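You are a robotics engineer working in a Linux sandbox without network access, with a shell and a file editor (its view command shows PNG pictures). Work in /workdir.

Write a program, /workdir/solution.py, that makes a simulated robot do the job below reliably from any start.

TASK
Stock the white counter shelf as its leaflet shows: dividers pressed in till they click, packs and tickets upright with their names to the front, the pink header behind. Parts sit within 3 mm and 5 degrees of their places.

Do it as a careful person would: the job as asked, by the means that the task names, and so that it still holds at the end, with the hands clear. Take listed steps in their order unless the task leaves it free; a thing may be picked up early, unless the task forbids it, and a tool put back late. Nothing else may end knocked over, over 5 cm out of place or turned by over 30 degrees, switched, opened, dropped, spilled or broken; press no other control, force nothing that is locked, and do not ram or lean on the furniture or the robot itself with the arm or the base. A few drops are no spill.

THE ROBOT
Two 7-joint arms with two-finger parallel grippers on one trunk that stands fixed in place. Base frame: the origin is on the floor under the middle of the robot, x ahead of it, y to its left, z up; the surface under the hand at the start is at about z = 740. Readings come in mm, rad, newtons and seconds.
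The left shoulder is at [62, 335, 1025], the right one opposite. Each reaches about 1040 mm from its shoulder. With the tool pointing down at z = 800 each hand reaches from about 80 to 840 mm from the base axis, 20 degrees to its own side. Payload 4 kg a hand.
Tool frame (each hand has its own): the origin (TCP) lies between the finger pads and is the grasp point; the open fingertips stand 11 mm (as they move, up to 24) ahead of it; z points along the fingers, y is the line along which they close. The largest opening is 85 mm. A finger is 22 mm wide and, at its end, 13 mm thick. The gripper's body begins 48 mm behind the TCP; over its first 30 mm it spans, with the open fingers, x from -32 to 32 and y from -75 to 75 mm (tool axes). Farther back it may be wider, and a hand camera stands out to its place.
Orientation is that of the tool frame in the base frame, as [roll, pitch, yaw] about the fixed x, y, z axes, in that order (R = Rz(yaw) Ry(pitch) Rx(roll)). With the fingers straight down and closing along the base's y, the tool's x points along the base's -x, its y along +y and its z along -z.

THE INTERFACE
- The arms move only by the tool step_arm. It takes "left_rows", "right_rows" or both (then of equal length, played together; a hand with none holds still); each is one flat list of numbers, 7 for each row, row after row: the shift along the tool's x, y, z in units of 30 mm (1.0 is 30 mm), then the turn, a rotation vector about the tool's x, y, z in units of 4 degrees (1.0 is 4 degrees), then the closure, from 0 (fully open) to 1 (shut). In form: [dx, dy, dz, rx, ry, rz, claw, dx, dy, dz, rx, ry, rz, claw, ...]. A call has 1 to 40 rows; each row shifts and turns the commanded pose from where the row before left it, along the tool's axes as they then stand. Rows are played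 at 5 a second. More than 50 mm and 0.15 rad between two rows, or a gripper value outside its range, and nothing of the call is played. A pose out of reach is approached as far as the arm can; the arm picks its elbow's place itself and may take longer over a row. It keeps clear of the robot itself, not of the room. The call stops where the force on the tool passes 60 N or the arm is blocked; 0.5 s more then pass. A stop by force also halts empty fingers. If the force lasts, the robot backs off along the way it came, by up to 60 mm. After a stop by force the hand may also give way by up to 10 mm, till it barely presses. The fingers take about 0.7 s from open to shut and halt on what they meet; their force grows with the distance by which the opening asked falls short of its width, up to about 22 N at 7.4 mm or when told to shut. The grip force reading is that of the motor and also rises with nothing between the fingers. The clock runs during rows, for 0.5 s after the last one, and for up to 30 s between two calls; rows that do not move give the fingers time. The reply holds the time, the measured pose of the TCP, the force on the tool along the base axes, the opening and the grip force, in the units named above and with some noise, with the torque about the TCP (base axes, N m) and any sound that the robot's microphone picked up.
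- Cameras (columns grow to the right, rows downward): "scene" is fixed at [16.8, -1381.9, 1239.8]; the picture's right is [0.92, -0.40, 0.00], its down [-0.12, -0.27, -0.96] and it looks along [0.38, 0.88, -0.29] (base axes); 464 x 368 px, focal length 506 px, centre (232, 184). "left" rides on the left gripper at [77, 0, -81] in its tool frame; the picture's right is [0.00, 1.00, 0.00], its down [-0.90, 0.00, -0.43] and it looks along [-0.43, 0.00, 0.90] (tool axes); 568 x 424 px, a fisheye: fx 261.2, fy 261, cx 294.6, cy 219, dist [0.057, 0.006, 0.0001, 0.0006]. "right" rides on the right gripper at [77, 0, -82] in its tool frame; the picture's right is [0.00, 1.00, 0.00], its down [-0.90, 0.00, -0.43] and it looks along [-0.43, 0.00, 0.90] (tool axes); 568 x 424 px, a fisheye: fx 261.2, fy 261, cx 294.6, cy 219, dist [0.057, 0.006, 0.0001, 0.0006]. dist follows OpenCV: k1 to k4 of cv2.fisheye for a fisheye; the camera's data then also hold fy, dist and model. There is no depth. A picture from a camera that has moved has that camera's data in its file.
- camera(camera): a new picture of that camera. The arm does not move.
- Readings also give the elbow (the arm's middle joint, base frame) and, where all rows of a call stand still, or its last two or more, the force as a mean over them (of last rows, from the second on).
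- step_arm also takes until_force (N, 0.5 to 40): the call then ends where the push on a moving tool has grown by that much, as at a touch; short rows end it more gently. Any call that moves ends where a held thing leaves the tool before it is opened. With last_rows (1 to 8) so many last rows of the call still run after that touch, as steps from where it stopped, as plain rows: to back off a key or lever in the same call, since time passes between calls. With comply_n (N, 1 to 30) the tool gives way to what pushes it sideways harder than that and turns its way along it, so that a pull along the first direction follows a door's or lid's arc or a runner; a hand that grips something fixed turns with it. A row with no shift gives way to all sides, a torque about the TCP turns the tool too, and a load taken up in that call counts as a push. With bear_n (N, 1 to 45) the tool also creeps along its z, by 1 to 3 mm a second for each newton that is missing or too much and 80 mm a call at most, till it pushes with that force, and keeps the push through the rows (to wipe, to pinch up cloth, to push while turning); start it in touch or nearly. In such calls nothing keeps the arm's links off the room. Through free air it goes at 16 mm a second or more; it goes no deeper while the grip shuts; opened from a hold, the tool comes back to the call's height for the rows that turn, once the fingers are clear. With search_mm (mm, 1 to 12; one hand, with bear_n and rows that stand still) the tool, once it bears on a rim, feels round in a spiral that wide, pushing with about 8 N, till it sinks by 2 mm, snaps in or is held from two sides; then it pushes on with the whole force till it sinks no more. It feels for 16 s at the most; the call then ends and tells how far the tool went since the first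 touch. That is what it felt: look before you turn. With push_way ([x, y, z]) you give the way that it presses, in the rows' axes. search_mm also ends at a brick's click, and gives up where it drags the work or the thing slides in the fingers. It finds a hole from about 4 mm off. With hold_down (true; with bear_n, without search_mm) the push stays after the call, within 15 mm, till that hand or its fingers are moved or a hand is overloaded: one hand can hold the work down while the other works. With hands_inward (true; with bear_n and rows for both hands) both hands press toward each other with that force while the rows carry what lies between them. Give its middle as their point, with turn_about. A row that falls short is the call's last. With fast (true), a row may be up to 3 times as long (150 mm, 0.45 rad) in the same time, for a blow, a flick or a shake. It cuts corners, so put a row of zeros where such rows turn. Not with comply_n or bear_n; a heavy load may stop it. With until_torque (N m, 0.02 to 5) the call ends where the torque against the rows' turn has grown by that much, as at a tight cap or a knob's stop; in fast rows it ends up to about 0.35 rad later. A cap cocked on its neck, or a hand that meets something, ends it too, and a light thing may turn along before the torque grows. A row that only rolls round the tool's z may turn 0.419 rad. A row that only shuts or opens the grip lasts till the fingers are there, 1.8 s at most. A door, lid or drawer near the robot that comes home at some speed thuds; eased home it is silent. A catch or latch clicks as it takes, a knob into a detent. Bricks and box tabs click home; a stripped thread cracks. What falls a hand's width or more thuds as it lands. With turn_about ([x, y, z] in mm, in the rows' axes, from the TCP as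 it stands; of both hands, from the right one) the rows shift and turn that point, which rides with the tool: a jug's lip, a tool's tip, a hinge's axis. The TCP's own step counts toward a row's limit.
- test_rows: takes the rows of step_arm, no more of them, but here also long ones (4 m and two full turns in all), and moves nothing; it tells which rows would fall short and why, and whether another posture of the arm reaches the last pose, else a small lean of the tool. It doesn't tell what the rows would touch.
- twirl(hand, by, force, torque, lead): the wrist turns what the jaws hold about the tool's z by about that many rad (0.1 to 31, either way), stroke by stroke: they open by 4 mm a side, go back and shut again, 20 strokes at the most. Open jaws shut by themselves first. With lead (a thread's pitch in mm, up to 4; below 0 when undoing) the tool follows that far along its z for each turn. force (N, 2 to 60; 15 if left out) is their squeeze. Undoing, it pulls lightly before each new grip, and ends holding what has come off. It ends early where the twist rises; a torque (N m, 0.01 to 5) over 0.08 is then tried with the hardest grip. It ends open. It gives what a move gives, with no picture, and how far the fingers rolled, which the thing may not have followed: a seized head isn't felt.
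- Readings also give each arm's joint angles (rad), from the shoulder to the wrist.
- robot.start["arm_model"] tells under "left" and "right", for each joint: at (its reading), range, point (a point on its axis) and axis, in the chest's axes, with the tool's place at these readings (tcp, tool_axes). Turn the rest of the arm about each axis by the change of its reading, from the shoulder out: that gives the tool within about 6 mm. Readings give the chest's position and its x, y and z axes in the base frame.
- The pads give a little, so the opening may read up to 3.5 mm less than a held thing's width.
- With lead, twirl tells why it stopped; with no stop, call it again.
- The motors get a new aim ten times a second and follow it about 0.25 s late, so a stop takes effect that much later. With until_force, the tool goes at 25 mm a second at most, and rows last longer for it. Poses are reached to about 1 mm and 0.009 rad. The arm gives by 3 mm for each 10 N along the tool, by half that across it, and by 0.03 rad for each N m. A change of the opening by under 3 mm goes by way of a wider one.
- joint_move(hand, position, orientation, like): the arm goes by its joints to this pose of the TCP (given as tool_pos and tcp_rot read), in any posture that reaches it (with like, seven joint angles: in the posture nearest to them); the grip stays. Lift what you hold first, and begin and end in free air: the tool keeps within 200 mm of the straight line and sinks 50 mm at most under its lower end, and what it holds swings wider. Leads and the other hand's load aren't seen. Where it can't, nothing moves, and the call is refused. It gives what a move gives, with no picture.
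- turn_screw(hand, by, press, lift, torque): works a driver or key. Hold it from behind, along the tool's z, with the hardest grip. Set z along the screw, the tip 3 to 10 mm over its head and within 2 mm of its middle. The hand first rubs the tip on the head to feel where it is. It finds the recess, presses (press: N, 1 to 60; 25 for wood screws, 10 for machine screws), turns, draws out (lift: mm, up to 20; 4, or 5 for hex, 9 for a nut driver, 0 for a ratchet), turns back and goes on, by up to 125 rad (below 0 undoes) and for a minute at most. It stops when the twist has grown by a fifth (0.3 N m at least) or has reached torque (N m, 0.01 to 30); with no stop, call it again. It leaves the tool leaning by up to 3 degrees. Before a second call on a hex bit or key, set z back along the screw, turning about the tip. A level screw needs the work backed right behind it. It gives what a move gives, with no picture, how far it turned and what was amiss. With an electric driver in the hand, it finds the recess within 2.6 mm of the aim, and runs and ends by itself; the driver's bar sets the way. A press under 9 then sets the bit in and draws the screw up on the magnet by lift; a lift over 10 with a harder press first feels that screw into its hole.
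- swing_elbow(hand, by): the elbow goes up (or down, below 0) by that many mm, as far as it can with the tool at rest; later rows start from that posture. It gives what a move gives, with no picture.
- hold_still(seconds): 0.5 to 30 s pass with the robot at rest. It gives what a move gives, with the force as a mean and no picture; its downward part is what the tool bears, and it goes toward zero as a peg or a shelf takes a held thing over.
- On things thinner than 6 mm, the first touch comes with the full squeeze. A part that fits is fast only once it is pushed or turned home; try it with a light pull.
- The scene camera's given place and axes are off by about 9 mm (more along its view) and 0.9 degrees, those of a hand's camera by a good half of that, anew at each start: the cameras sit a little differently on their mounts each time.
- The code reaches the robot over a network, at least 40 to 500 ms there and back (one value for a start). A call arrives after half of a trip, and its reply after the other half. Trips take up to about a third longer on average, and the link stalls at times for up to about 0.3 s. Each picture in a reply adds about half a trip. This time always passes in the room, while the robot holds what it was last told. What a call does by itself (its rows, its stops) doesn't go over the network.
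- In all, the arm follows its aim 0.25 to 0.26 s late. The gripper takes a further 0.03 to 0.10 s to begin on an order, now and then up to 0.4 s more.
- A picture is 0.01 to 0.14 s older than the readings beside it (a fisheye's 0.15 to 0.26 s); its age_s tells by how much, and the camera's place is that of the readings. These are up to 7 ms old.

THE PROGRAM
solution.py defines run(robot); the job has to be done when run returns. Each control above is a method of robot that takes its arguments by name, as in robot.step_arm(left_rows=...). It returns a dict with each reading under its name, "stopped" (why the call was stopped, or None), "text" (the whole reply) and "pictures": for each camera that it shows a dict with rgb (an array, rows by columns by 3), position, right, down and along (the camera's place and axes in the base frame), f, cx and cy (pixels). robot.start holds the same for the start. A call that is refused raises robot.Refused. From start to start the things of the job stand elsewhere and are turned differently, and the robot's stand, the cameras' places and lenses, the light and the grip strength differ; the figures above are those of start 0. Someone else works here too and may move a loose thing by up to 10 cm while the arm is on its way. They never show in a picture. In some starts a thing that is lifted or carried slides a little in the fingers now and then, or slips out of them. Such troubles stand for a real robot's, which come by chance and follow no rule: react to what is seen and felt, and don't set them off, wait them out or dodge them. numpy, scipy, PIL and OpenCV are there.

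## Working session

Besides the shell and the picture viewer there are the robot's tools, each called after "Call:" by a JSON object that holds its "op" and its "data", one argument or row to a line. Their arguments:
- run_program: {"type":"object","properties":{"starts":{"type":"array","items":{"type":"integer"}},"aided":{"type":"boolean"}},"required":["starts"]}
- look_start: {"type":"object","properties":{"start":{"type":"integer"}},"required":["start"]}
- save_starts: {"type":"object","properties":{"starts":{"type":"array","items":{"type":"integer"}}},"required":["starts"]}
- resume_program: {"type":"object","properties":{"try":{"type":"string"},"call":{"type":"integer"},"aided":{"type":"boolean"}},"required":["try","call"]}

Start 0 reads:
t: 0.0
left_tool_pos: [454.4, 70.3, 1028.1]
left_tcp_rot: [3.142, 0.0, -3.14]
left_ft_force: [0.5, -0.5, -0.3]
left_wrist_torque: [0.01, -0.02, 0.0]
left_gripper_width: 85.1
left_grasp_force: 0.0
left_joint angles: [0.368, 0.431, -0.33, 1.391, 0.14, 1.342, 2.44]
left_elbow: [224.1, 271.2, 1408.3]
right_tool_pos: [476.4, -261.7, 1077.2]
right_tcp_rot: [3.141, 0.0, -3.141]
right_ft_force: [-0.9, 0.0, -0.5]
right_wrist_torque: [-0.01, -0.03, -0.02]
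right_gripper_width: 85.1
right_grasp_force: 0.1
right_joint angles: [-0.618, 0.602, -1.393, 1.419, 0.59, 1.595, 2.421]
right_elbow: [243.1, -473.9, 1374.7]
chest position: [0.1, 0.2, 1024.9]
chest axes: [[1.0, 0.0004, 0.0], [-0.0004, 1.0, 0.0], [0.0, 0.0, 1.0]]
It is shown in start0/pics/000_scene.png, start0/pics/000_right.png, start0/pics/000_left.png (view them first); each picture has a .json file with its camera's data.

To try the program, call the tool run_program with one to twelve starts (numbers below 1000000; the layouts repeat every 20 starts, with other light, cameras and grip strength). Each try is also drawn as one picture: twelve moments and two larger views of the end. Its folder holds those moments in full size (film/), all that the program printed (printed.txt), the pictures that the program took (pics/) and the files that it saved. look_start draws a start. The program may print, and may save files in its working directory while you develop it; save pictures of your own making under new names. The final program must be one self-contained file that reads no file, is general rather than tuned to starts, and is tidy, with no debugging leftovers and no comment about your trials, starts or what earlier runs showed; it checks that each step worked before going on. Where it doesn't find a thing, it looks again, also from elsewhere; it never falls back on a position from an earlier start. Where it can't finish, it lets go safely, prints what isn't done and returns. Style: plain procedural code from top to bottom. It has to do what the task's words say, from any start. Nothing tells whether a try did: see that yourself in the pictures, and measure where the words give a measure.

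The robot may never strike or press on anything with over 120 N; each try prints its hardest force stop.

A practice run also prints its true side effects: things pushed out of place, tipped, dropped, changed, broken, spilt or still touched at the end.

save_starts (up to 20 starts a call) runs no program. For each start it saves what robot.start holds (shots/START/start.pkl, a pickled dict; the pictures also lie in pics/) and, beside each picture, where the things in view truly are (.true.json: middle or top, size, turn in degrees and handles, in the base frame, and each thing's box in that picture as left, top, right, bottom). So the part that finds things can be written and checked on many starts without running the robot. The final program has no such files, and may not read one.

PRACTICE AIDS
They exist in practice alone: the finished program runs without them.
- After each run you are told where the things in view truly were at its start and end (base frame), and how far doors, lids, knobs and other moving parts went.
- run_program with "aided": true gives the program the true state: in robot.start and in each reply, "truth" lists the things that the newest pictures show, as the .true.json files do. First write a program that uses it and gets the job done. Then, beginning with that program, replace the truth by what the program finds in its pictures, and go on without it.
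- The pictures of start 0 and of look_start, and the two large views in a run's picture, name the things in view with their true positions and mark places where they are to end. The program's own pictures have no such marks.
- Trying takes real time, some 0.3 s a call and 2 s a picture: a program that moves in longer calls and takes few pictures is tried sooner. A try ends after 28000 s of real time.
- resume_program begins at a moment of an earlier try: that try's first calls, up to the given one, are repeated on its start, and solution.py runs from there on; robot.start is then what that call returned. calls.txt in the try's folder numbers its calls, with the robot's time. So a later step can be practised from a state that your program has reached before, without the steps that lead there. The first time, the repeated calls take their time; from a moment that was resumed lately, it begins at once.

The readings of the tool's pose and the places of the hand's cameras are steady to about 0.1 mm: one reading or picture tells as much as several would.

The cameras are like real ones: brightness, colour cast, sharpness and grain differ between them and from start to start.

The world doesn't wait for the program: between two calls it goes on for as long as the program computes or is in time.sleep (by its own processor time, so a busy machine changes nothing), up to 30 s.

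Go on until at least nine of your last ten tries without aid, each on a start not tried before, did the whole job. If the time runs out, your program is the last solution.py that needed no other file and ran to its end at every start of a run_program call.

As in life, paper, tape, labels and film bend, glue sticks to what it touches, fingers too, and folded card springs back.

```bash
cd /workdir; ls -laR . | head -50; cat start0/pics/*.json; nproc; free -g
```

```text
.:
total 16
drwxr-xr-x  4 agent agent 4096 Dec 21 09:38 .
drwxr-xr-x 22 root  root  4096 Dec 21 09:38 ..
drwxr-xr-x  2 agent agent 4096 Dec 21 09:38 pics
drwxr-xr-x  3 agent agent 4096 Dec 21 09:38 start0

./pics:
total 8
drwxr-xr-x 2 agent agent 4096 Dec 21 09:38 .
drwxr-xr-x 4 agent agent 4096 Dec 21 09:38 ..

./start0:
total 12
drwxr-xr-x 3 agent agent 4096 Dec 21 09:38 .
drwxr-xr-x 4 agent agent 4096 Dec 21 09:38 ..
drwxr-xr-x 2 agent agent 4096 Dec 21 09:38 pics

./start0/pics:
total 940
drwxr-xr-x 2 agent agent   4096 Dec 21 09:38 .
drwxr-xr-x 3 agent agent   4096 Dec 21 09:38 ..
-rw-r--r-- 1 agent agent    266 Jan  1  1970 000_left.json
-rw-r--r-- 1 agent agent 331499 Jan  1  1970 000_left.png
-rw-r--r-- 1 agent agent    265 Jan  1  1970 000_right.json
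-rw-r--r-- 1 agent agent 332860 Jan  1  1970 000_right.png
-rw-r--r-- 1 agent agent    197 Jan  1  1970 000_scene.json
-rw-r--r-- 1 agent agent 272358 Jan  1  1970 000_scene.png
{"position": [378.9, 70.2, 1109.5], "right": [-0.0019, 1.0, -0.0007], "down": [0.9028, 0.0019, 0.4301], "along": [0.4301, 0.0002, -0.9028], "f": 261.2, "cx": 294.6, "cy": 219.0, "fy": 261.0, "dist": [0.057, 0.006, 0.0001, 0.0006], "model": "fisheye", "age_s": 0.182}{"position": [399.6, -261.2, 1158.6], "right": [-0.0006, 1.0, -0.0], "down": [0.9025, 0.0007, 0.4305], "along": [0.4305, 0.0002, -0.9025], "f": 261.2, "cx": 294.6, "cy": 219.0, "fy": 261.0, "dist": [0.057, 0.006, 0.0001, 0.0006], "model": "fisheye", "age_s": 0.238}{"position": [16.8, -1381.9, 1239.8], "right": [0.9164, -0.4002, 0.0], "down": [-0.1177, -0.2696, -0.9558], "along": [0.3825, 0.8759, -0.2942], "f": 505.5, "cx": 232.0, "cy": 184.0, "age_s": 0.105}2
               total        used        free      shared  buff/cache   available
Mem:               3           0           3           0           0           3
Swap:              0           0           0
```

View /workdir/start0/pics/000_scene.png

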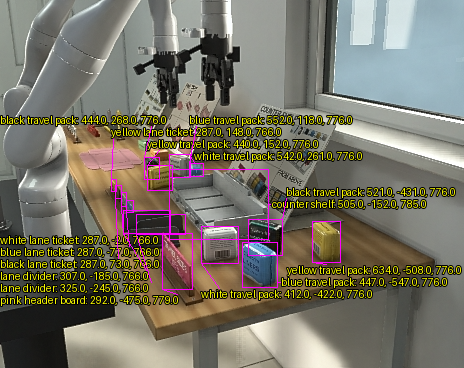

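View /workdir/start0/pics/000_right.png

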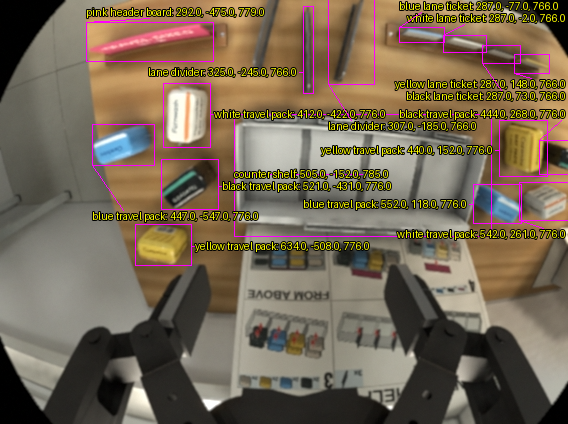

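View /workdir/start0/pics/000_left.png

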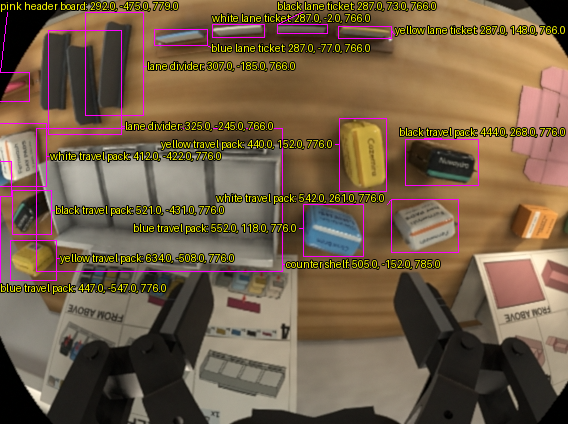

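Call:
{"op": "save_starts", "data": {
  "starts": [0,1,2,3,4,5,6,7,8,9,10,11,12,13,14,15,16,17,18,19]
}}

```text
shots/0: start.pkl, pics/000_scene.true.json, pics/000_right.true.json, pics/000_left.true.json
shots/1: start.pkl, pics/000_scene.true.json, pics/000_right.true.json, pics/000_left.true.json
shots/2: start.pkl, pics/000_scene.true.json, pics/000_right.true.json, pics/000_left.true.json
shots/3: start.pkl, pics/000_scene.true.json, pics/000_right.true.json, pics/000_left.true.json
shots/4: start.pkl, pics/000_scene.true.json, pics/000_right.true.json, pics/000_left.true.json
shots/5: start.pkl, pics/000_scene.true.json, pics/000_right.true.json, pics/000_left.true.json
shots/6: start.pkl, pics/000_scene.true.json, pics/000_right.true.json, pics/000_left.true.json
shots/7: start.pkl, pics/000_scene.true.json, pics/000_right.true.json, pics/000_left.true.json
shots/8: start.pkl, pics/000_scene.true.json, pics/000_right.true.json, pics/000_left.true.json
shots/9: start.pkl, pics/000_scene.true.json, pics/000_right.true.json, pics/000_left.true.json
shots/10: start.pkl, pics/000_scene.true.json, pics/000_right.true.json, pics/000_left.true.json
shots/11: start.pkl, pics/000_scene.true.json, pics/000_right.true.json, pics/000_left.true.json
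shots/12: start.pkl, pics/000_scene.true.json, pics/000_right.true.json, pics/000_left.true.json
shots/13: start.pkl, pics/000_scene.true.json, pics/000_right.true.json, pics/000_left.true.json
shots/14: start.pkl, pics/000_scene.true.json, pics/000_right.true.json, pics/000_left.true.json
shots/15: start.pkl, pics/000_scene.true.json, pics/000_right.true.json, pics/000_left.true.json
shots/16: start.pkl, pics/000_scene.true.json, pics/000_right.true.json, pics/000_left.true.json
shots/17: start.pkl, pics/000_scene.true.json, pics/000_right.true.json, pics/000_left.true.json
shots/18: start.pkl, pics/000_scene.true.json, pics/000_right.true.json, pics/000_left.true.json
shots/19: start.pkl, pics/000_scene.true.json, pics/000_right.true.json, pics/000_left.true.json
```

Call:
{"op": "look_start", "data": {
  "start": 1
}}

```text
t: 0.0
left_tool_pos: [432.7, 155.9, 1098.9]
left_tcp_rot: [-3.141, 0.0, -3.142]
left_ft_force: [0.8, 0.1, -0.2]
left_wrist_torque: [0.0, 0.03, 0.0]
left_gripper_width: 85.1
left_grasp_force: 0.1
left_joint angles: [0.023, 0.284, -0.567, 1.401, 0.152, 1.499, 2.559]
left_elbow: [173.3, 333.9, 1432.3]
right_tool_pos: [482.3, -250.7, 1007.7]
right_tcp_rot: [3.142, 0.0, -3.141]
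right_ft_force: [0.6, 0.4, 0.5]
right_wrist_torque: [-0.02, 0.02, 0.0]
right_gripper_width: 85.1
right_grasp_force: 0.1
right_joint angles: [-0.546, 0.597, -1.206, 1.567, 0.565, 1.37, 2.424]
right_elbow: [252.5, -457.2, 1377.0]
chest position: [0.1, -0.1, 1024.9]
chest axes: [[1.0, 0.0004, 0.0], [-0.0004, 1.0, 0.0], [0.0, 0.0, 1.0]]
pictures: runs/002_start1/pics/000_scene.png, runs/002_start1/pics/000_right.png, runs/002_start1/pics/000_left.png
```

```bash
cd /workdir; ls -R shots/0 runs; for c in scene right left; do echo $c; cat shots/0/pics/000_$c.true.json; echo; done; python3 -c "
import pickle
d=pickle.load(open('shots/0/start.pkl','rb'))
for k,v in d.items():
    if k=='pictures':
        for c,p in v.items(): print(c,{a:(b if a!='rgb' else b.shape) for a,b in p.items()})
    else: print(k,':',v)
"; python3 -V; pip list 2>/dev/null; which gcc g++ cc
```

```text
runs:
002_start1

runs/002_start1:
pics

runs/002_start1/pics:
000_left.json
000_left.png
000_right.json
000_right.png
000_scene.json
000_scene.png

shots/0:
pics
start.pkl

shots/0/pics:
000_left.json
000_left.png
000_left.true.json
000_right.json
000_right.png
000_right.true.json
000_scene.json
000_scene.png
000_scene.true.json
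scene
{"time_s": 0.0, "things": [{"name": "counter shelf", "centre": [505.0, -152.0, 785.0], "size": [392.0, 156.0, 91.0], "yaw": -93.0, "tilt": 0, "foot_top_z": [740.0, 831.0], "box": [169, 169, 268, 239]}, {"name": "white travel pack", "centre": [542.0, 261.0, 776.0], "size": [84.0, 44.0, 71.0], "yaw": -68.0, "tilt": 0, "foot_top_z": [740.0, 811.0], "box": [169, 154, 190, 177]}, {"name": "white travel pack", "centre": [412.0, -422.0, 776.0], "size": [84.0, 44.0, 71.0], "yaw": 171.0, "tilt": 0, "foot_top_z": [740.0, 811.0], "box": [201, 226, 238, 263]}, {"name": "white lane ticket", "centre": [287.0, -2.0, 766.0], "size": [56.0, 3.0, 36.0], "yaw": -90.0, "tilt": 0, "foot_top_z": [748.0, 784.0], "box": [121, 192, 126, 206]}, {"name": "yellow travel pack", "centre": [634.0, -508.0, 776.0], "size": [84.0, 43.0, 72.0], "yaw": 81.0, "tilt": 0, "foot_top_z": [740.0, 812.0], "box": [312, 221, 340, 262]}, {"name": "yellow travel pack", "centre": [440.0, 152.0, 776.0], "size": [84.0, 43.0, 72.0], "yaw": 13.0, "tilt": 0, "foot_top_z": [740.0, 812.0], "box": [147, 165, 172, 190]}, {"name": "yellow lane ticket", "centre": [287.0, 148.0, 766.0], "size": [56.0, 3.0, 36.0], "yaw": -90.0, "tilt": 0, "foot_top_z": [748.0, 784.0], "box": [111, 179, 116, 191]}, {"name": "blue travel pack", "centre": [447.0, -547.0, 776.0], "size": [84.0, 44.0, 71.0], "yaw": -80.0, "tilt": 0, "foot_top_z": [740.0, 811.0], "box": [242, 242, 277, 287]}, {"name": "blue travel pack", "centre": [552.0, 118.0, 776.0], "size": [84.0, 44.0, 71.0], "yaw": -108.0, "tilt": 0, "foot_top_z": [740.0, 811.0], "box": [189, 163, 203, 176]}, {"name": "blue lane ticket", "centre": [287.0, -77.0, 766.0], "size": [56.0, 3.0, 36.0], "yaw": -90.0, "tilt": 0, "foot_top_z": [748.0, 784.0], "box": [126, 200, 133, 212]}, {"name": "black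 travel pack", "centre": [444.0, 268.0, 776.0], "size": [84.0, 44.0, 72.0], "yaw": 85.0, "tilt": 0, "foot_top_z": [740.0, 812.0], "box": [144, 157, 159, 179]}, {"name": "black travel pack", "centre": [521.0, -431.0, 776.0], "size": [84.0, 44.0, 72.0], "yaw": -60.0, "tilt": 0, "foot_top_z": [740.0, 812.0], "box": [248, 219, 282, 255]}, {"name": "black lane ticket", "centre": [287.0, 73.0, 766.0], "size": [56.0, 3.0, 36.0], "yaw": -90.0, "tilt": 0, "foot_top_z": [748.0, 784.0], "box": [115, 185, 121, 198]}, {"name": "pink header board", "centre": [292.0, -475.0, 779.0], "size": [180.0, 4.0, 62.0], "yaw": -90.0, "tilt": 0, "foot_top_z": [748.0, 810.0], "box": [162, 233, 192, 289]}, {"name": "lane divider", "centre": [307.0, -185.0, 766.0], "size": [12.0, 123.0, 52.0], "yaw": -103.0, "tilt": 0, "foot_top_z": [740.0, 792.0], "box": [123, 210, 170, 233]}, {"name": "lane divider", "centre": [325.0, -245.0, 766.0], "size": [12.0, 123.0, 52.0], "yaw": -89.0, "tilt": 0, "foot_top_z": [740.0, 792.0], "box": [136, 214, 185, 234]}]}
right
{"time_s": 0.0, "things": [{"name": "counter shelf", "centre": [505.0, -152.0, 785.0], "size": [392.0, 156.0, 91.0], "yaw": -93.0, "tilt": 0, "foot_top_z": [740.0, 831.0], "box": [234, 114, 491, 236]}, {"name": "white travel pack", "centre": [542.0, 261.0, 776.0], "size": [84.0, 44.0, 71.0], "yaw": -68.0, "tilt": 0, "foot_top_z": [740.0, 811.0], "box": [519, 182, 568, 220]}, {"name": "white travel pack", "centre": [412.0, -422.0, 776.0], "size": [84.0, 44.0, 71.0], "yaw": 171.0, "tilt": 0, "foot_top_z": [740.0, 811.0], "box": [163, 83, 210, 147]}, {"name": "white lane ticket", "centre": [287.0, -2.0, 766.0], "size": [56.0, 3.0, 36.0], "yaw": -90.0, "tilt": 0, "foot_top_z": [748.0, 784.0], "box": [443, 35, 486, 52]}, {"name": "yellow travel pack", "centre":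 [634.0, -508.0, 776.0], "size": [84.0, 43.0, 72.0], "yaw": 81.0, "tilt": 0, "foot_top_z": [740.0, 812.0], "box": [135, 224, 191, 265]}, {"name": "yellow travel pack", "centre": [440.0, 152.0, 776.0], "size": [84.0, 43.0, 72.0], "yaw": 13.0, "tilt": 0, "foot_top_z": [740.0, 812.0], "box": [499, 120, 547, 176]}, {"name": "yellow lane ticket", "centre": [287.0, 148.0, 766.0], "size": [56.0, 3.0, 36.0], "yaw": -90.0, "tilt": 0, "foot_top_z": [748.0, 784.0], "box": [514, 54, 549, 73]}, {"name": "blue travel pack", "centre": [447.0, -547.0, 776.0], "size": [84.0, 44.0, 71.0], "yaw": -80.0, "tilt": 0, "foot_top_z": [740.0, 811.0], "box": [92, 124, 154, 165]}, {"name": "blue travel pack", "centre": [552.0, 118.0, 776.0], "size": [84.0, 44.0, 71.0], "yaw": -108.0, "tilt": 0, "foot_top_z": [740.0, 811.0], "box": [473, 184, 521, 223]}, {"name": "blue lane ticket", "centre": [287.0, -77.0, 766.0], "size": [56.0, 3.0, 36.0], "yaw": -90.0, "tilt": 0, "foot_top_z": [748.0, 784.0], "box": [399, 27, 444, 42]}, {"name": "black travel pack", "centre": [444.0, 268.0, 776.0], "size": [84.0, 44.0, 72.0], "yaw": 85.0, "tilt": 0, "foot_top_z": [740.0, 812.0], "box": [539, 140, 583, 174]}, {"name": "black travel pack", "centre": [521.0, -431.0, 776.0], "size": [84.0, 44.0, 72.0], "yaw": -60.0, "tilt": 0, "foot_top_z": [740.0, 812.0], "box": [161, 159, 218, 209]}, {"name": "black lane ticket", "centre": [287.0, 73.0, 766.0], "size": [56.0, 3.0, 36.0], "yaw": -90.0, "tilt": 0, "foot_top_z": [748.0, 784.0], "box": [482, 45, 520, 63]}, {"name": "pink header board", "centre": [292.0, -475.0, 779.0], "size": [180.0, 4.0, 62.0], "yaw": -90.0, "tilt": 0, "foot_top_z": [748.0, 810.0], "box": [86, 22, 213, 61]}, {"name": "lane divider", "centre": [307.0, -185.0, 766.0], "size": [12.0, 123.0, 52.0], "yaw":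 -103.0, "tilt": 0, "foot_top_z": [740.0, 792.0], "box": [328, -4, 374, 84]}, {"name": "lane divider", "centre": [325.0, -245.0, 766.0], "size": [12.0, 123.0, 52.0], "yaw": -89.0, "tilt": 0, "foot_top_z": [740.0, 792.0], "box": [303, 6, 313, 93]}]}
left
{"time_s": 0.0, "things": [{"name": "counter shelf", "centre": [505.0, -152.0, 785.0], "size": [392.0, 156.0, 91.0], "yaw": -93.0, "tilt": 0, "foot_top_z": [740.0, 831.0], "box": [36, 128, 282, 271]}, {"name": "white travel pack", "centre": [542.0, 261.0, 776.0], "size": [84.0, 44.0, 71.0], "yaw": -68.0, "tilt": 0, "foot_top_z": [740.0, 811.0], "box": [391, 199, 458, 252]}, {"name": "white travel pack", "centre": [412.0, -422.0, 776.0], "size": [84.0, 44.0, 71.0], "yaw": 171.0, "tilt": 0, "foot_top_z": [740.0, 811.0], "box": [-7, 123, 46, 186]}, {"name": "white lane ticket", "centre": [287.0, -2.0, 766.0], "size": [56.0, 3.0, 36.0], "yaw": -90.0, "tilt": 0, "foot_top_z": [748.0, 784.0], "box": [212, 24, 264, 37]}, {"name": "yellow travel pack", "centre": [634.0, -508.0, 776.0], "size": [84.0, 43.0, 72.0], "yaw": 81.0, "tilt": 0, "foot_top_z": [740.0, 812.0], "box": [10, 240, 56, 280]}, {"name": "yellow travel pack", "centre": [440.0, 152.0, 776.0], "size": [84.0, 43.0, 72.0], "yaw": 13.0, "tilt": 0, "foot_top_z": [740.0, 812.0], "box": [339, 118, 386, 191]}, {"name": "yellow lane ticket", "centre": [287.0, 148.0, 766.0], "size": [56.0, 3.0, 36.0], "yaw": -90.0, "tilt": 0, "foot_top_z": [748.0, 784.0], "box": [338, 26, 391, 38]}, {"name": "blue travel pack", "centre": [447.0, -547.0, 776.0], "size": [84.0, 44.0, 71.0], "yaw": -80.0, "tilt": 0, "foot_top_z": [740.0, 811.0], "box": [-26, 161, 11, 196]}, {"name": "blue travel pack", "centre": [552.0, 118.0, 776.0], "size": [84.0, 44.0, 71.0], "yaw": -108.0, "tilt": 0, "foot_top_z":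 [740.0, 811.0], "box": [303, 204, 363, 256]}, {"name": "blue lane ticket", "centre": [287.0, -77.0, 766.0], "size": [56.0, 3.0, 36.0], "yaw": -90.0, "tilt": 0, "foot_top_z": [748.0, 784.0], "box": [154, 29, 207, 45]}, {"name": "black travel pack", "centre": [444.0, 268.0, 776.0], "size": [84.0, 44.0, 72.0], "yaw": 85.0, "tilt": 0, "foot_top_z": [740.0, 812.0], "box": [405, 139, 478, 185]}, {"name": "black travel pack", "centre": [521.0, -431.0, 776.0], "size": [84.0, 44.0, 72.0], "yaw": -60.0, "tilt": 0, "foot_top_z": [740.0, 812.0], "box": [12, 190, 51, 234]}, {"name": "black lane ticket", "centre": [287.0, 73.0, 766.0], "size": [56.0, 3.0, 36.0], "yaw": -90.0, "tilt": 0, "foot_top_z": [748.0, 784.0], "box": [277, 24, 327, 33]}, {"name": "pink header board", "centre": [292.0, -475.0, 779.0], "size": [180.0, 4.0, 62.0], "yaw": -90.0, "tilt": 0, "foot_top_z": [748.0, 810.0], "box": [-14, 72, 29, 101]}, {"name": "lane divider", "centre": [307.0, -185.0, 766.0], "size": [12.0, 123.0, 52.0], "yaw": -103.0, "tilt": 0, "foot_top_z": [740.0, 792.0], "box": [85, 12, 143, 115]}, {"name": "lane divider", "centre": [325.0, -245.0, 766.0], "size": [12.0, 123.0, 52.0], "yaw": -89.0, "tilt": 0, "foot_top_z": [740.0, 792.0], "box": [48, 30, 121, 134]}]}
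stopped : None
text : t: 0.0
left_tool_pos: [454.4, 70.3, 1028.1]
left_tcp_rot: [3.142, 0.0, -3.14]
left_ft_force: [0.5, -0.5, -0.3]
left_wrist_torque: [0.01, -0.02, 0.0]
left_gripper_width: 85.1
left_grasp_force: 0.0
left_joint angles: [0.368, 0.431, -0.33, 1.391, 0.14, 1.342, 2.44]
left_elbow: [224.1, 271.2, 1408.3]
right_tool_pos: [476.4, -261.7, 1077.2]
right_tcp_rot: [3.141, 0.0, -3.141]
right_ft_force: [-0.9, 0.0, -0.5]
right_wrist_torque: [-0.01, -0.03, -0.02]
right_gripper_width: 85.1
right_grasp_force: 0.1
right_joint angles: [-0.618, 0.602, -1.393, 1.419, 0.59, 1.595, 2.421]
right_elbow: [243.1, -473.9, 1374.7]
chest position: [0.1, 0.2, 1024.9]
chest axes: [[1.0, 0.0004, 0.0], [-0.0004, 1.0, 0.0], [0.0, 0.0, 1.0]]
t : 0.0
left_tool_pos : [454.4, 70.3, 1028.1]
left_tcp_rot : [3.142, 0.0, -3.14]
left_ft_force : [0.5, -0.5, -0.3]
left_wrist_torque : [0.01, -0.02, 0.0]
left_gripper_width : 85.1
left_grasp_force : 0.0
left_joint angles : [0.368, 0.431, -0.33, 1.391, 0.14, 1.342, 2.44]
left_elbow : [224.1, 271.2, 1408.3]
right_tool_pos : [476.4, -261.7, 1077.2]
right_tcp_rot : [3.141, 0.0, -3.141]
right_ft_force : [-0.9, 0.0, -0.5]
right_wrist_torque : [-0.01, -0.03, -0.02]
right_gripper_width : 85.1
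right_grasp_force : 0.1
right_joint angles : [-0.618, 0.602, -1.393, 1.419, 0.59, 1.595, 2.421]
right_elbow : [243.1, -473.9, 1374.7]
chest position : [0.1, 0.2, 1024.9]
chest axes : [[1.0, 0.0004, 0.0], [-0.0004, 1.0, 0.0], [0.0, 0.0, 1.0]]
scene {'position': array([   16.8, -1381.9,  1239.8]), 'right': array([ 0.9164, -0.4002,  0.    ]), 'down': array([-0.1177, -0.2696, -0.9558]), 'along': array([ 0.3825,  0.8759, -0.2942]), 'f': 505.5, 'cx': 232.0, 'cy': 184.0, 'age_s': 0.105, 'rgb': (368, 464, 3)}
right {'position': array([ 399.6, -261.2, 1158.6]), 'right': array([-6.e-04,  1.e+00, -0.e+00]), 'down': array([9.025e-01, 7.000e-04, 4.305e-01]), 'along': array([ 4.305e-01,  2.000e-04, -9.025e-01]), 'f': 261.2, 'cx': 294.6, 'cy': 219.0, 'fy': 261.0, 'dist': array([0.057 , 0.006 , 0.0001, 0.0006]), 'model': 'fisheye', 'age_s': 0.238, 'rgb': (424, 568, 3)}
left {'position': array([ 378.9,   70.2, 1109.5]), 'right': array([-1.9e-03,  1.0e+00, -7.0e-04]), 'down': array([0.9028, 0.0019, 0.4301]), 'along': array([ 4.301e-01,  2.000e-04, -9.028e-01]), 'f': 261.2, 'cx': 294.6, 'cy': 219.0, 'fy': 261.0, 'dist': array([0.057 , 0.006 , 0.0001, 0.0006]), 'model': 'fisheye', 'age_s': 0.182, 'rgb': (424, 568, 3)}
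arm_model : {'left': {'at': [0.36774, 0.43127, -0.32899, 1.39103, 0.1391, 1.34181, 2.44084], 'range': [[-3.05433, 3.05433], [-2.19911, 2.19911], [-3.05433, 3.05433], [0.03491, 2.53073], [-3.05433, 3.05433], [-2.04204, 2.04204], [-3.05433, 3.05433]], 'point': [[60.0, 330.0, -128.4], [61.9, 335.0, 0.0], [146.3, 309.3, 191.1], [224.4, 272.8, 383.1], [375.7, 137.0, 336.7], [454.5, 70.4, 312.7], [454.4, 70.2, 145.2]], 'axis': [[0.0, 0.0, -1.0], [0.3595, 0.9331, 0.0], [0.3901, -0.1503, 0.9084], [0.6142, 0.7775, -0.1351], [0.7447, -0.6276, -0.2268], [0.6444, 0.7647, 0.0], [0.0001, -0.0001, -1.0]], 'slides': [False, False, False, False, False, False, False], 'tcp': [454.4, 70.2, 3.2], 'tool_axes': [[-1.0, -0.0005, -0.0001], [-0.0005, 1.0, -0.0001], [0.0001, -0.0001, -1.0]]}, 'right': {'at': [-0.6182, 0.60144, -1.39207, 1.4193, 0.59079, 1.59488, 2.42112], 'range': [[-3.05433, 3.05433], [-2.19911, 2.19911], [-3.05433, 3.05433], [0.03491, 2.53073], [-3.05433, 3.05433], [-2.04204, 2.04204], [-3.05433, 3.05433]], 'point': [[60.0, -330.0, -128.4], [56.9, -334.4, 0.0], [150.2, -408.6, 173.5], [243.6, -473.6, 350.5], [396.7, -332.3, 359.3], [476.2, -262.3, 361.9], [476.2, -262.1, 194.5]], 'axis': [[0.0, 0.0, 1.0], [0.5795, 0.815, 0.0], [-0.4611, 0.3279, -0.8246], [-0.5583, 0.6151, 0.5568], [-0.7514, -0.6593, -0.0251], [-0.6595, 0.7517, -0.0001], [-0.0008, -0.0006, 1.0]], 'slides': [False, False, False, False, False, False, False], 'tcp': [476.3, -262.0, 52.4], 'tool_axes': [[-1.0, 0.0003, -0.0008], [0.0003, 1.0, 0.0006], [0.0008, 0.0006, -1.0]]}}
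Python 3.13.15which: no gcc in (/usr/local/sbin:/usr/local/bin:/usr/sbin:/usr/bin:/sbin:/bin)
which: no g++ in (/usr/local/sbin:/usr/local/bin:/usr/sbin:/usr/bin:/sbin:/bin)
which: no cc in (/usr/local/sbin:/usr/local/bin:/usr/sbin:/usr/bin:/sbin:/bin)
```

View /workdir/runs/002_start1/pics/000_scene.png

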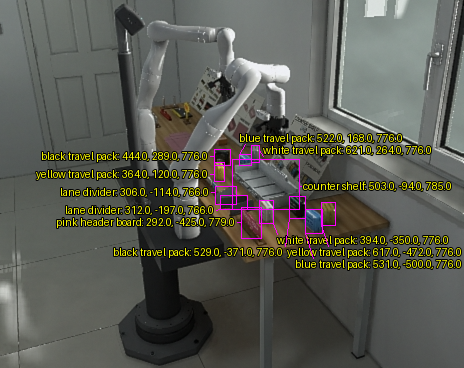

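```bash
cd /workdir; mkdir -p tools view; cat > tools/truth.py <<'E'
import json,glob,sys
def truth(s):
    out={}
    for c in ['scene','right','left']:
        d=json.load(open(f'/workdir/shots/{s}/pics/000_{c}.true.json'))
        for t in d['things']:
            out[(t['name'],tuple(t['centre']))]=t
    return sorted(out.values(),key=lambda t:(t['name'],t['centre'][1]))
if __name__=='__main__':
    for s in map(int,sys.argv[1:]):
        print('start',s)
        for t in truth(s):
            print('  ',t['name'],t['centre'],t['size'],t['yaw'],t['tilt'],{k:v for k,v in t.items() if k not in('name','centre','size','yaw','tilt','box','foot_top_z')} or '')
E
python3 tools/truth.py 0 1 2 3 4 5 6; python3 -c "
import numpy,scipy,cv2,PIL;print(numpy.__version__,scipy.__version__,cv2.__version__,PIL.__version__)"; python3 -c "
import pkgutil; print([m.name for m in pkgutil.iter_modules() if 'site-packages' in str(m.module_finder)])"
```

```text
start 0
   black lane ticket [287.0, 73.0, 766.0] [56.0, 3.0, 36.0] -90.0 0 
   black travel pack [521.0, -431.0, 776.0] [84.0, 44.0, 72.0] -60.0 0 
   black travel pack [444.0, 268.0, 776.0] [84.0, 44.0, 72.0] 85.0 0 
   blue lane ticket [287.0, -77.0, 766.0] [56.0, 3.0, 36.0] -90.0 0 
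   blue travel pack [447.0, -547.0, 776.0] [84.0, 44.0, 71.0] -80.0 0 
   blue travel pack [552.0, 118.0, 776.0] [84.0, 44.0, 71.0] -108.0 0 
   counter shelf [505.0, -152.0, 785.0] [392.0, 156.0, 91.0] -93.0 0 
   lane divider [325.0, -245.0, 766.0] [12.0, 123.0, 52.0] -89.0 0 
   lane divider [307.0, -185.0, 766.0] [12.0, 123.0, 52.0] -103.0 0 
   pink header board [292.0, -475.0, 779.0] [180.0, 4.0, 62.0] -90.0 0 
   white lane ticket [287.0, -2.0, 766.0] [56.0, 3.0, 36.0] -90.0 0 
   white travel pack [412.0, -422.0, 776.0] [84.0, 44.0, 71.0] 171.0 0 
   white travel pack [542.0, 261.0, 776.0] [84.0, 44.0, 71.0] -68.0 0 
   yellow lane ticket [287.0, 148.0, 766.0] [56.0, 3.0, 36.0] -90.0 0 
   yellow travel pack [634.0, -508.0, 776.0] [84.0, 43.0, 72.0] 81.0 0 
   yellow travel pack [440.0, 152.0, 776.0] [84.0, 43.0, 72.0] 13.0 0 
start 1
   black lane ticket [287.0, 123.0, 766.0] [56.0, 3.0, 36.0] -90.0 0 
   black travel pack [529.0, -371.0, 776.0] [84.0, 44.0, 72.0] -90.0 0 
   black travel pack [444.0, 289.0, 776.0] [84.0, 44.0, 72.0] 139.0 0 
   blue lane ticket [287.0, -27.0, 766.0] [56.0, 3.0, 36.0] -90.0 0 
   blue travel pack [531.0, -500.0, 776.0] [84.0, 44.0, 71.0] -87.0 0 
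   blue travel pack [522.0, 168.0, 776.0] [84.0, 44.0, 71.0] -87.0 0 
   counter shelf [503.0, -94.0, 785.0] [392.0, 156.0, 91.0] -90.0 0 
   lane divider [312.0, -197.0, 766.0] [12.0, 123.0, 52.0] -101.0 0 
   lane divider [306.0, -114.0, 766.0] [12.0, 123.0, 52.0] -66.0 0 
   pink header board [292.0, -425.0, 779.0] [180.0, 4.0, 62.0] -90.0 0 
   white lane ticket [287.0, 48.0, 766.0] [56.0, 3.0, 36.0] -90.0 0 
   white travel pack [394.0, -350.0, 776.0] [84.0, 44.0, 71.0] -96.0 0 
   white travel pack [621.0, 264.0, 776.0] [84.0, 44.0, 71.0] -115.0 0 
   yellow lane ticket [287.0, 198.0, 766.0] [56.0, 3.0, 36.0] -90.0 0 
   yellow travel pack [617.0, -472.0, 776.0] [84.0, 43.0, 72.0] -109.0 0 
   yellow travel pack [364.0, 120.0, 776.0] [84.0, 43.0, 72.0] -100.0 0 
start 2
   black lane ticket [287.0, 173.0, 766.0] [56.0, 3.0, 36.0] -90.0 0 
   black travel pack [575.0, -364.0, 776.0] [84.0, 44.0, 72.0] -66.0 0 
   black travel pack [385.0, 355.0, 776.0] [84.0, 44.0, 72.0] -124.0 0 
   blue lane ticket [287.0, 23.0, 766.0] [56.0, 3.0, 36.0] -90.0 0 
   blue travel pack [435.0, -452.0, 776.0] [84.0, 44.0, 71.0] 20.0 0 
   blue travel pack [536.0, 217.0, 776.0] [84.0, 44.0, 71.0] -100.0 0 
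   counter shelf [497.0, -57.0, 785.0] [392.0, 156.0, 91.0] -82.0 0 
   lane divider [303.0, -149.0, 766.0] [12.0, 123.0, 52.0] -88.0 0 
   lane divider [294.0, -80.0, 766.0] [12.0, 123.0, 52.0] -117.0 0 
   pink header board [292.0, -375.0, 779.0] [180.0, 4.0, 62.0] -90.0 0 
   white lane ticket [287.0, 98.0, 766.0] [56.0, 3.0, 36.0] -90.0 0 
   white travel pack [414.0, -338.0, 776.0] [84.0, 44.0, 71.0] -90.0 0 
   white travel pack [630.0, 287.0, 776.0] [84.0, 44.0, 71.0] -151.0 0 
   yellow lane ticket [287.0, 248.0, 766.0] [56.0, 3.0, 36.0] -90.0 0 
   yellow travel pack [565.0, -460.0, 776.0] [84.0, 43.0, 72.0] 3.0 0 
   yellow travel pack [421.0, 239.0, 776.0] [84.0, 43.0, 72.0] 44.0 0 
start 3
   black lane ticket [337.0, 73.0, 766.0] [56.0, 3.0, 36.0] -90.0 0 
   black travel pack [623.0, -405.0, 776.0] [84.0, 44.0, 72.0] 104.0 0 
   black travel pack [475.0, 278.0, 776.0] [84.0, 44.0, 72.0] -134.0 0 
   blue lane ticket [337.0, -77.0, 766.0] [56.0, 3.0, 36.0] -90.0 0 
   blue travel pack [600.0, -523.0, 776.0] [84.0, 44.0, 71.0] -94.0 0 
   blue travel pack [531.0, 148.0, 776.0] [84.0, 44.0, 71.0] -58.0 0 
   counter shelf [574.0, -143.0, 785.0] [392.0, 156.0, 91.0] -89.0 0 
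   lane divider [402.0, -254.0, 766.0] [12.0, 123.0, 52.0] -101.0 0 
   lane divider [353.0, -184.0, 766.0] [12.0, 123.0, 52.0] -92.0 0 
   pink header board [342.0, -475.0, 779.0] [180.0, 4.0, 62.0] -90.0 0 
   white lane ticket [337.0, -2.0, 766.0] [56.0, 3.0, 36.0] -90.0 0 
   white travel pack [480.0, -413.0, 776.0] [84.0, 44.0, 71.0] -105.0 0 
   white travel pack [681.0, 212.0, 776.0] [84.0, 44.0, 71.0] -87.0 0 
   yellow lane ticket [337.0, 148.0, 766.0] [56.0, 3.0, 36.0] -90.0 0 
   yellow travel pack [701.0, -479.0, 776.0] [84.0, 43.0, 72.0] 79.0 0 
   yellow travel pack [399.0, 118.0, 776.0] [84.0, 43.0, 72.0] -88.0 0 
start 4
   black lane ticket [387.0, 123.0, 766.0] [56.0, 3.0, 36.0] -90.0 0 
   black travel pack [627.0, -351.0, 776.0] [84.0, 44.0, 72.0] -68.0 0 
   black travel pack [544.0, 311.0, 776.0] [84.0, 44.0, 72.0] 65.0 0 
   blue lane ticket [387.0, -27.0, 766.0] [56.0, 3.0, 36.0] -90.0 0 
   blue travel pack [536.0, -483.0, 776.0] [84.0, 44.0, 71.0] 18.0 0 
   blue travel pack [644.0, 167.0, 776.0] [84.0, 44.0, 71.0] -97.0 0 
   counter shelf [568.0, -91.0, 785.0] [392.0, 156.0, 91.0] -90.0 0 
   lane divider [393.0, -218.0, 766.0] [12.0, 123.0, 52.0] -91.0 0 
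   lane divider [382.0, -100.0, 766.0] [12.0, 123.0, 52.0] -80.0 0 
   pink header board [392.0, -425.0, 779.0] [180.0, 4.0, 62.0] -90.0 0 
   white lane ticket [387.0, 48.0, 766.0] [56.0, 3.0, 36.0] -90.0 0 
   white travel pack [497.0, -373.0, 776.0] [84.0, 44.0, 71.0] -134.0 0 
   white travel pack [640.0, 285.0, 776.0] [84.0, 44.0, 71.0] -116.0 0 
   yellow lane ticket [387.0, 198.0, 766.0] [56.0, 3.0, 36.0] -90.0 0 
   yellow travel pack [648.0, -470.0, 776.0] [84.0, 43.0, 72.0] 73.0 0 
   yellow travel pack [479.0, 175.0, 776.0] [84.0, 43.0, 72.0] 145.0 0 
start 5
   black lane ticket [387.0, 123.0, 766.0] [56.0, 3.0, 36.0] -90.0 0 
   black travel pack [717.0, -404.0, 776.0] [84.0, 44.0, 72.0] -65.0 0 
   black travel pack [450.0, 307.0, 776.0] [84.0, 44.0, 72.0] -152.0 0 
   blue lane ticket [387.0, -27.0, 766.0] [56.0, 3.0, 36.0] -90.0 0 
   blue travel pack [519.0, -493.0, 776.0] [84.0, 44.0, 71.0] 164.0 0 
   blue travel pack [680.0, 202.0, 776.0] [84.0, 44.0, 71.0] -114.0 0 
   counter shelf [589.0, -113.0, 785.0] [392.0, 156.0, 91.0] -88.0 0 
   lane divider [425.0, -207.0, 766.0] [12.0, 123.0, 52.0] -96.0 0 
   lane divider [394.0, -163.0, 766.0] [12.0, 123.0, 52.0] -85.0 0 
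   pink header board [392.0, -425.0, 779.0] [180.0, 4.0, 62.0] -90.0 0 
   white lane ticket [387.0, 48.0, 766.0] [56.0, 3.0, 36.0] -90.0 0 
   white travel pack [515.0, -385.0, 776.0] [84.0, 44.0, 71.0] -116.0 0 
   white travel pack [656.0, 323.0, 776.0] [84.0, 44.0, 71.0] -101.0 0 
   yellow lane ticket [387.0, 198.0, 766.0] [56.0, 3.0, 36.0] -90.0 0 
   yellow travel pack [625.0, -417.0, 776.0] [84.0, 43.0, 72.0] 84.0 0 
   yellow travel pack [530.0, 180.0, 776.0] [84.0, 43.0, 72.0] -84.0 0 
start 6
   black lane ticket [387.0, 123.0, 766.0] [56.0, 3.0, 36.0] -90.0 0 
   black travel pack [625.0, -373.0, 776.0] [84.0, 44.0, 72.0] -70.0 0 
   black travel pack [547.0, 313.0, 776.0] [84.0, 44.0, 72.0] 115.0 0 
   blue lane ticket [387.0, -27.0, 766.0] [56.0, 3.0, 36.0] -90.0 0 
   blue travel pack [567.0, -516.0, 776.0] [84.0, 44.0, 71.0] -91.0 0 
   blue travel pack [615.0, 198.0, 776.0] [84.0, 44.0, 71.0] -94.0 0 
   counter shelf [610.0, -97.0, 785.0] [392.0, 156.0, 91.0] -88.0 0 
   lane divider [446.0, -190.0, 766.0] [12.0, 123.0, 52.0] -102.0 0 
   lane divider [439.0, -128.0, 766.0] [12.0, 123.0, 52.0] -110.0 0 
   pink header board [392.0, -425.0, 779.0] [180.0, 4.0, 62.0] -90.0 0 
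   white lane ticket [387.0, 48.0, 766.0] [56.0, 3.0, 36.0] -90.0 0 
   white travel pack [501.0, -383.0, 776.0] [84.0, 44.0, 71.0] -39.0 0 
   white travel pack [678.0, 326.0, 776.0] [84.0, 44.0, 71.0] -116.0 0 
   yellow lane ticket [387.0, 198.0, 766.0] [56.0, 3.0, 36.0] -90.0 0 
   yellow travel pack [684.0, -509.0, 776.0] [84.0, 43.0, 72.0] 77.0 0 
   yellow travel pack [527.0, 187.0, 776.0] [84.0, 43.0, 72.0] -65.0 0 
2.3.5 1.16.1 4.12.0 12.3.0
['OpenGL', 'PIL', 'absl', 'etils', 'fsspec', 'glfw', 'importlib_resources', 'mujoco', 'numpy', 'scipy', 'typing_extensions', 'zipp']
```

```bash
cd /workdir; cat > tools/mont.py <<'E'
import cv2,numpy as np,sys
def mont(ims,cols,scale=1.0,labels=None):
    ims=[cv2.imread(i) if isinstance(i,str) else i for i in ims]
    ims=[cv2.resize(i,None,fx=scale,fy=scale,interpolation=cv2.INTER_CUBIC if scale>1 else cv2.INTER_AREA) for i in ims]
    ims=[i if i.ndim==3 else cv2.cvtColor(i,cv2.COLOR_GRAY2BGR) for i in ims]
    h=max(i.shape[0] for i in ims);w=max(i.shape[1] for i in ims)
    rows=(len(ims)+cols-1)//cols
    out=np.zeros((rows*h,cols*w,3),np.uint8)
    for k,i in enumerate(ims):
        r,c=divmod(k,cols); out[r*h:r*h+i.shape[0],c*w:c*w+i.shape[1]]=i
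        if labels: cv2.putText(out,str(labels[k]),(c*w+4,r*h+16),0,0.55,(0,255,0),1,cv2.LINE_AA)
    return out
if __name__=='__main__':
    cv2.imwrite(sys.argv[1],mont(sys.argv[4:],int(sys.argv[2]),float(sys.argv[3]),[s.split('/')[-1] for s in sys.argv[4:]]))
E
python3 tools/mont.py view/a.png 2 1.5 shots/0/pics/000_right.png shots/0/pics/000_left.png shots/1/pics/000_right.png shots/1/pics/000_left.png
python3 tools/mont.py view/b.png 4 1 shots/{0..11}/pics/000_scene.png
```

```text
(no output)
```

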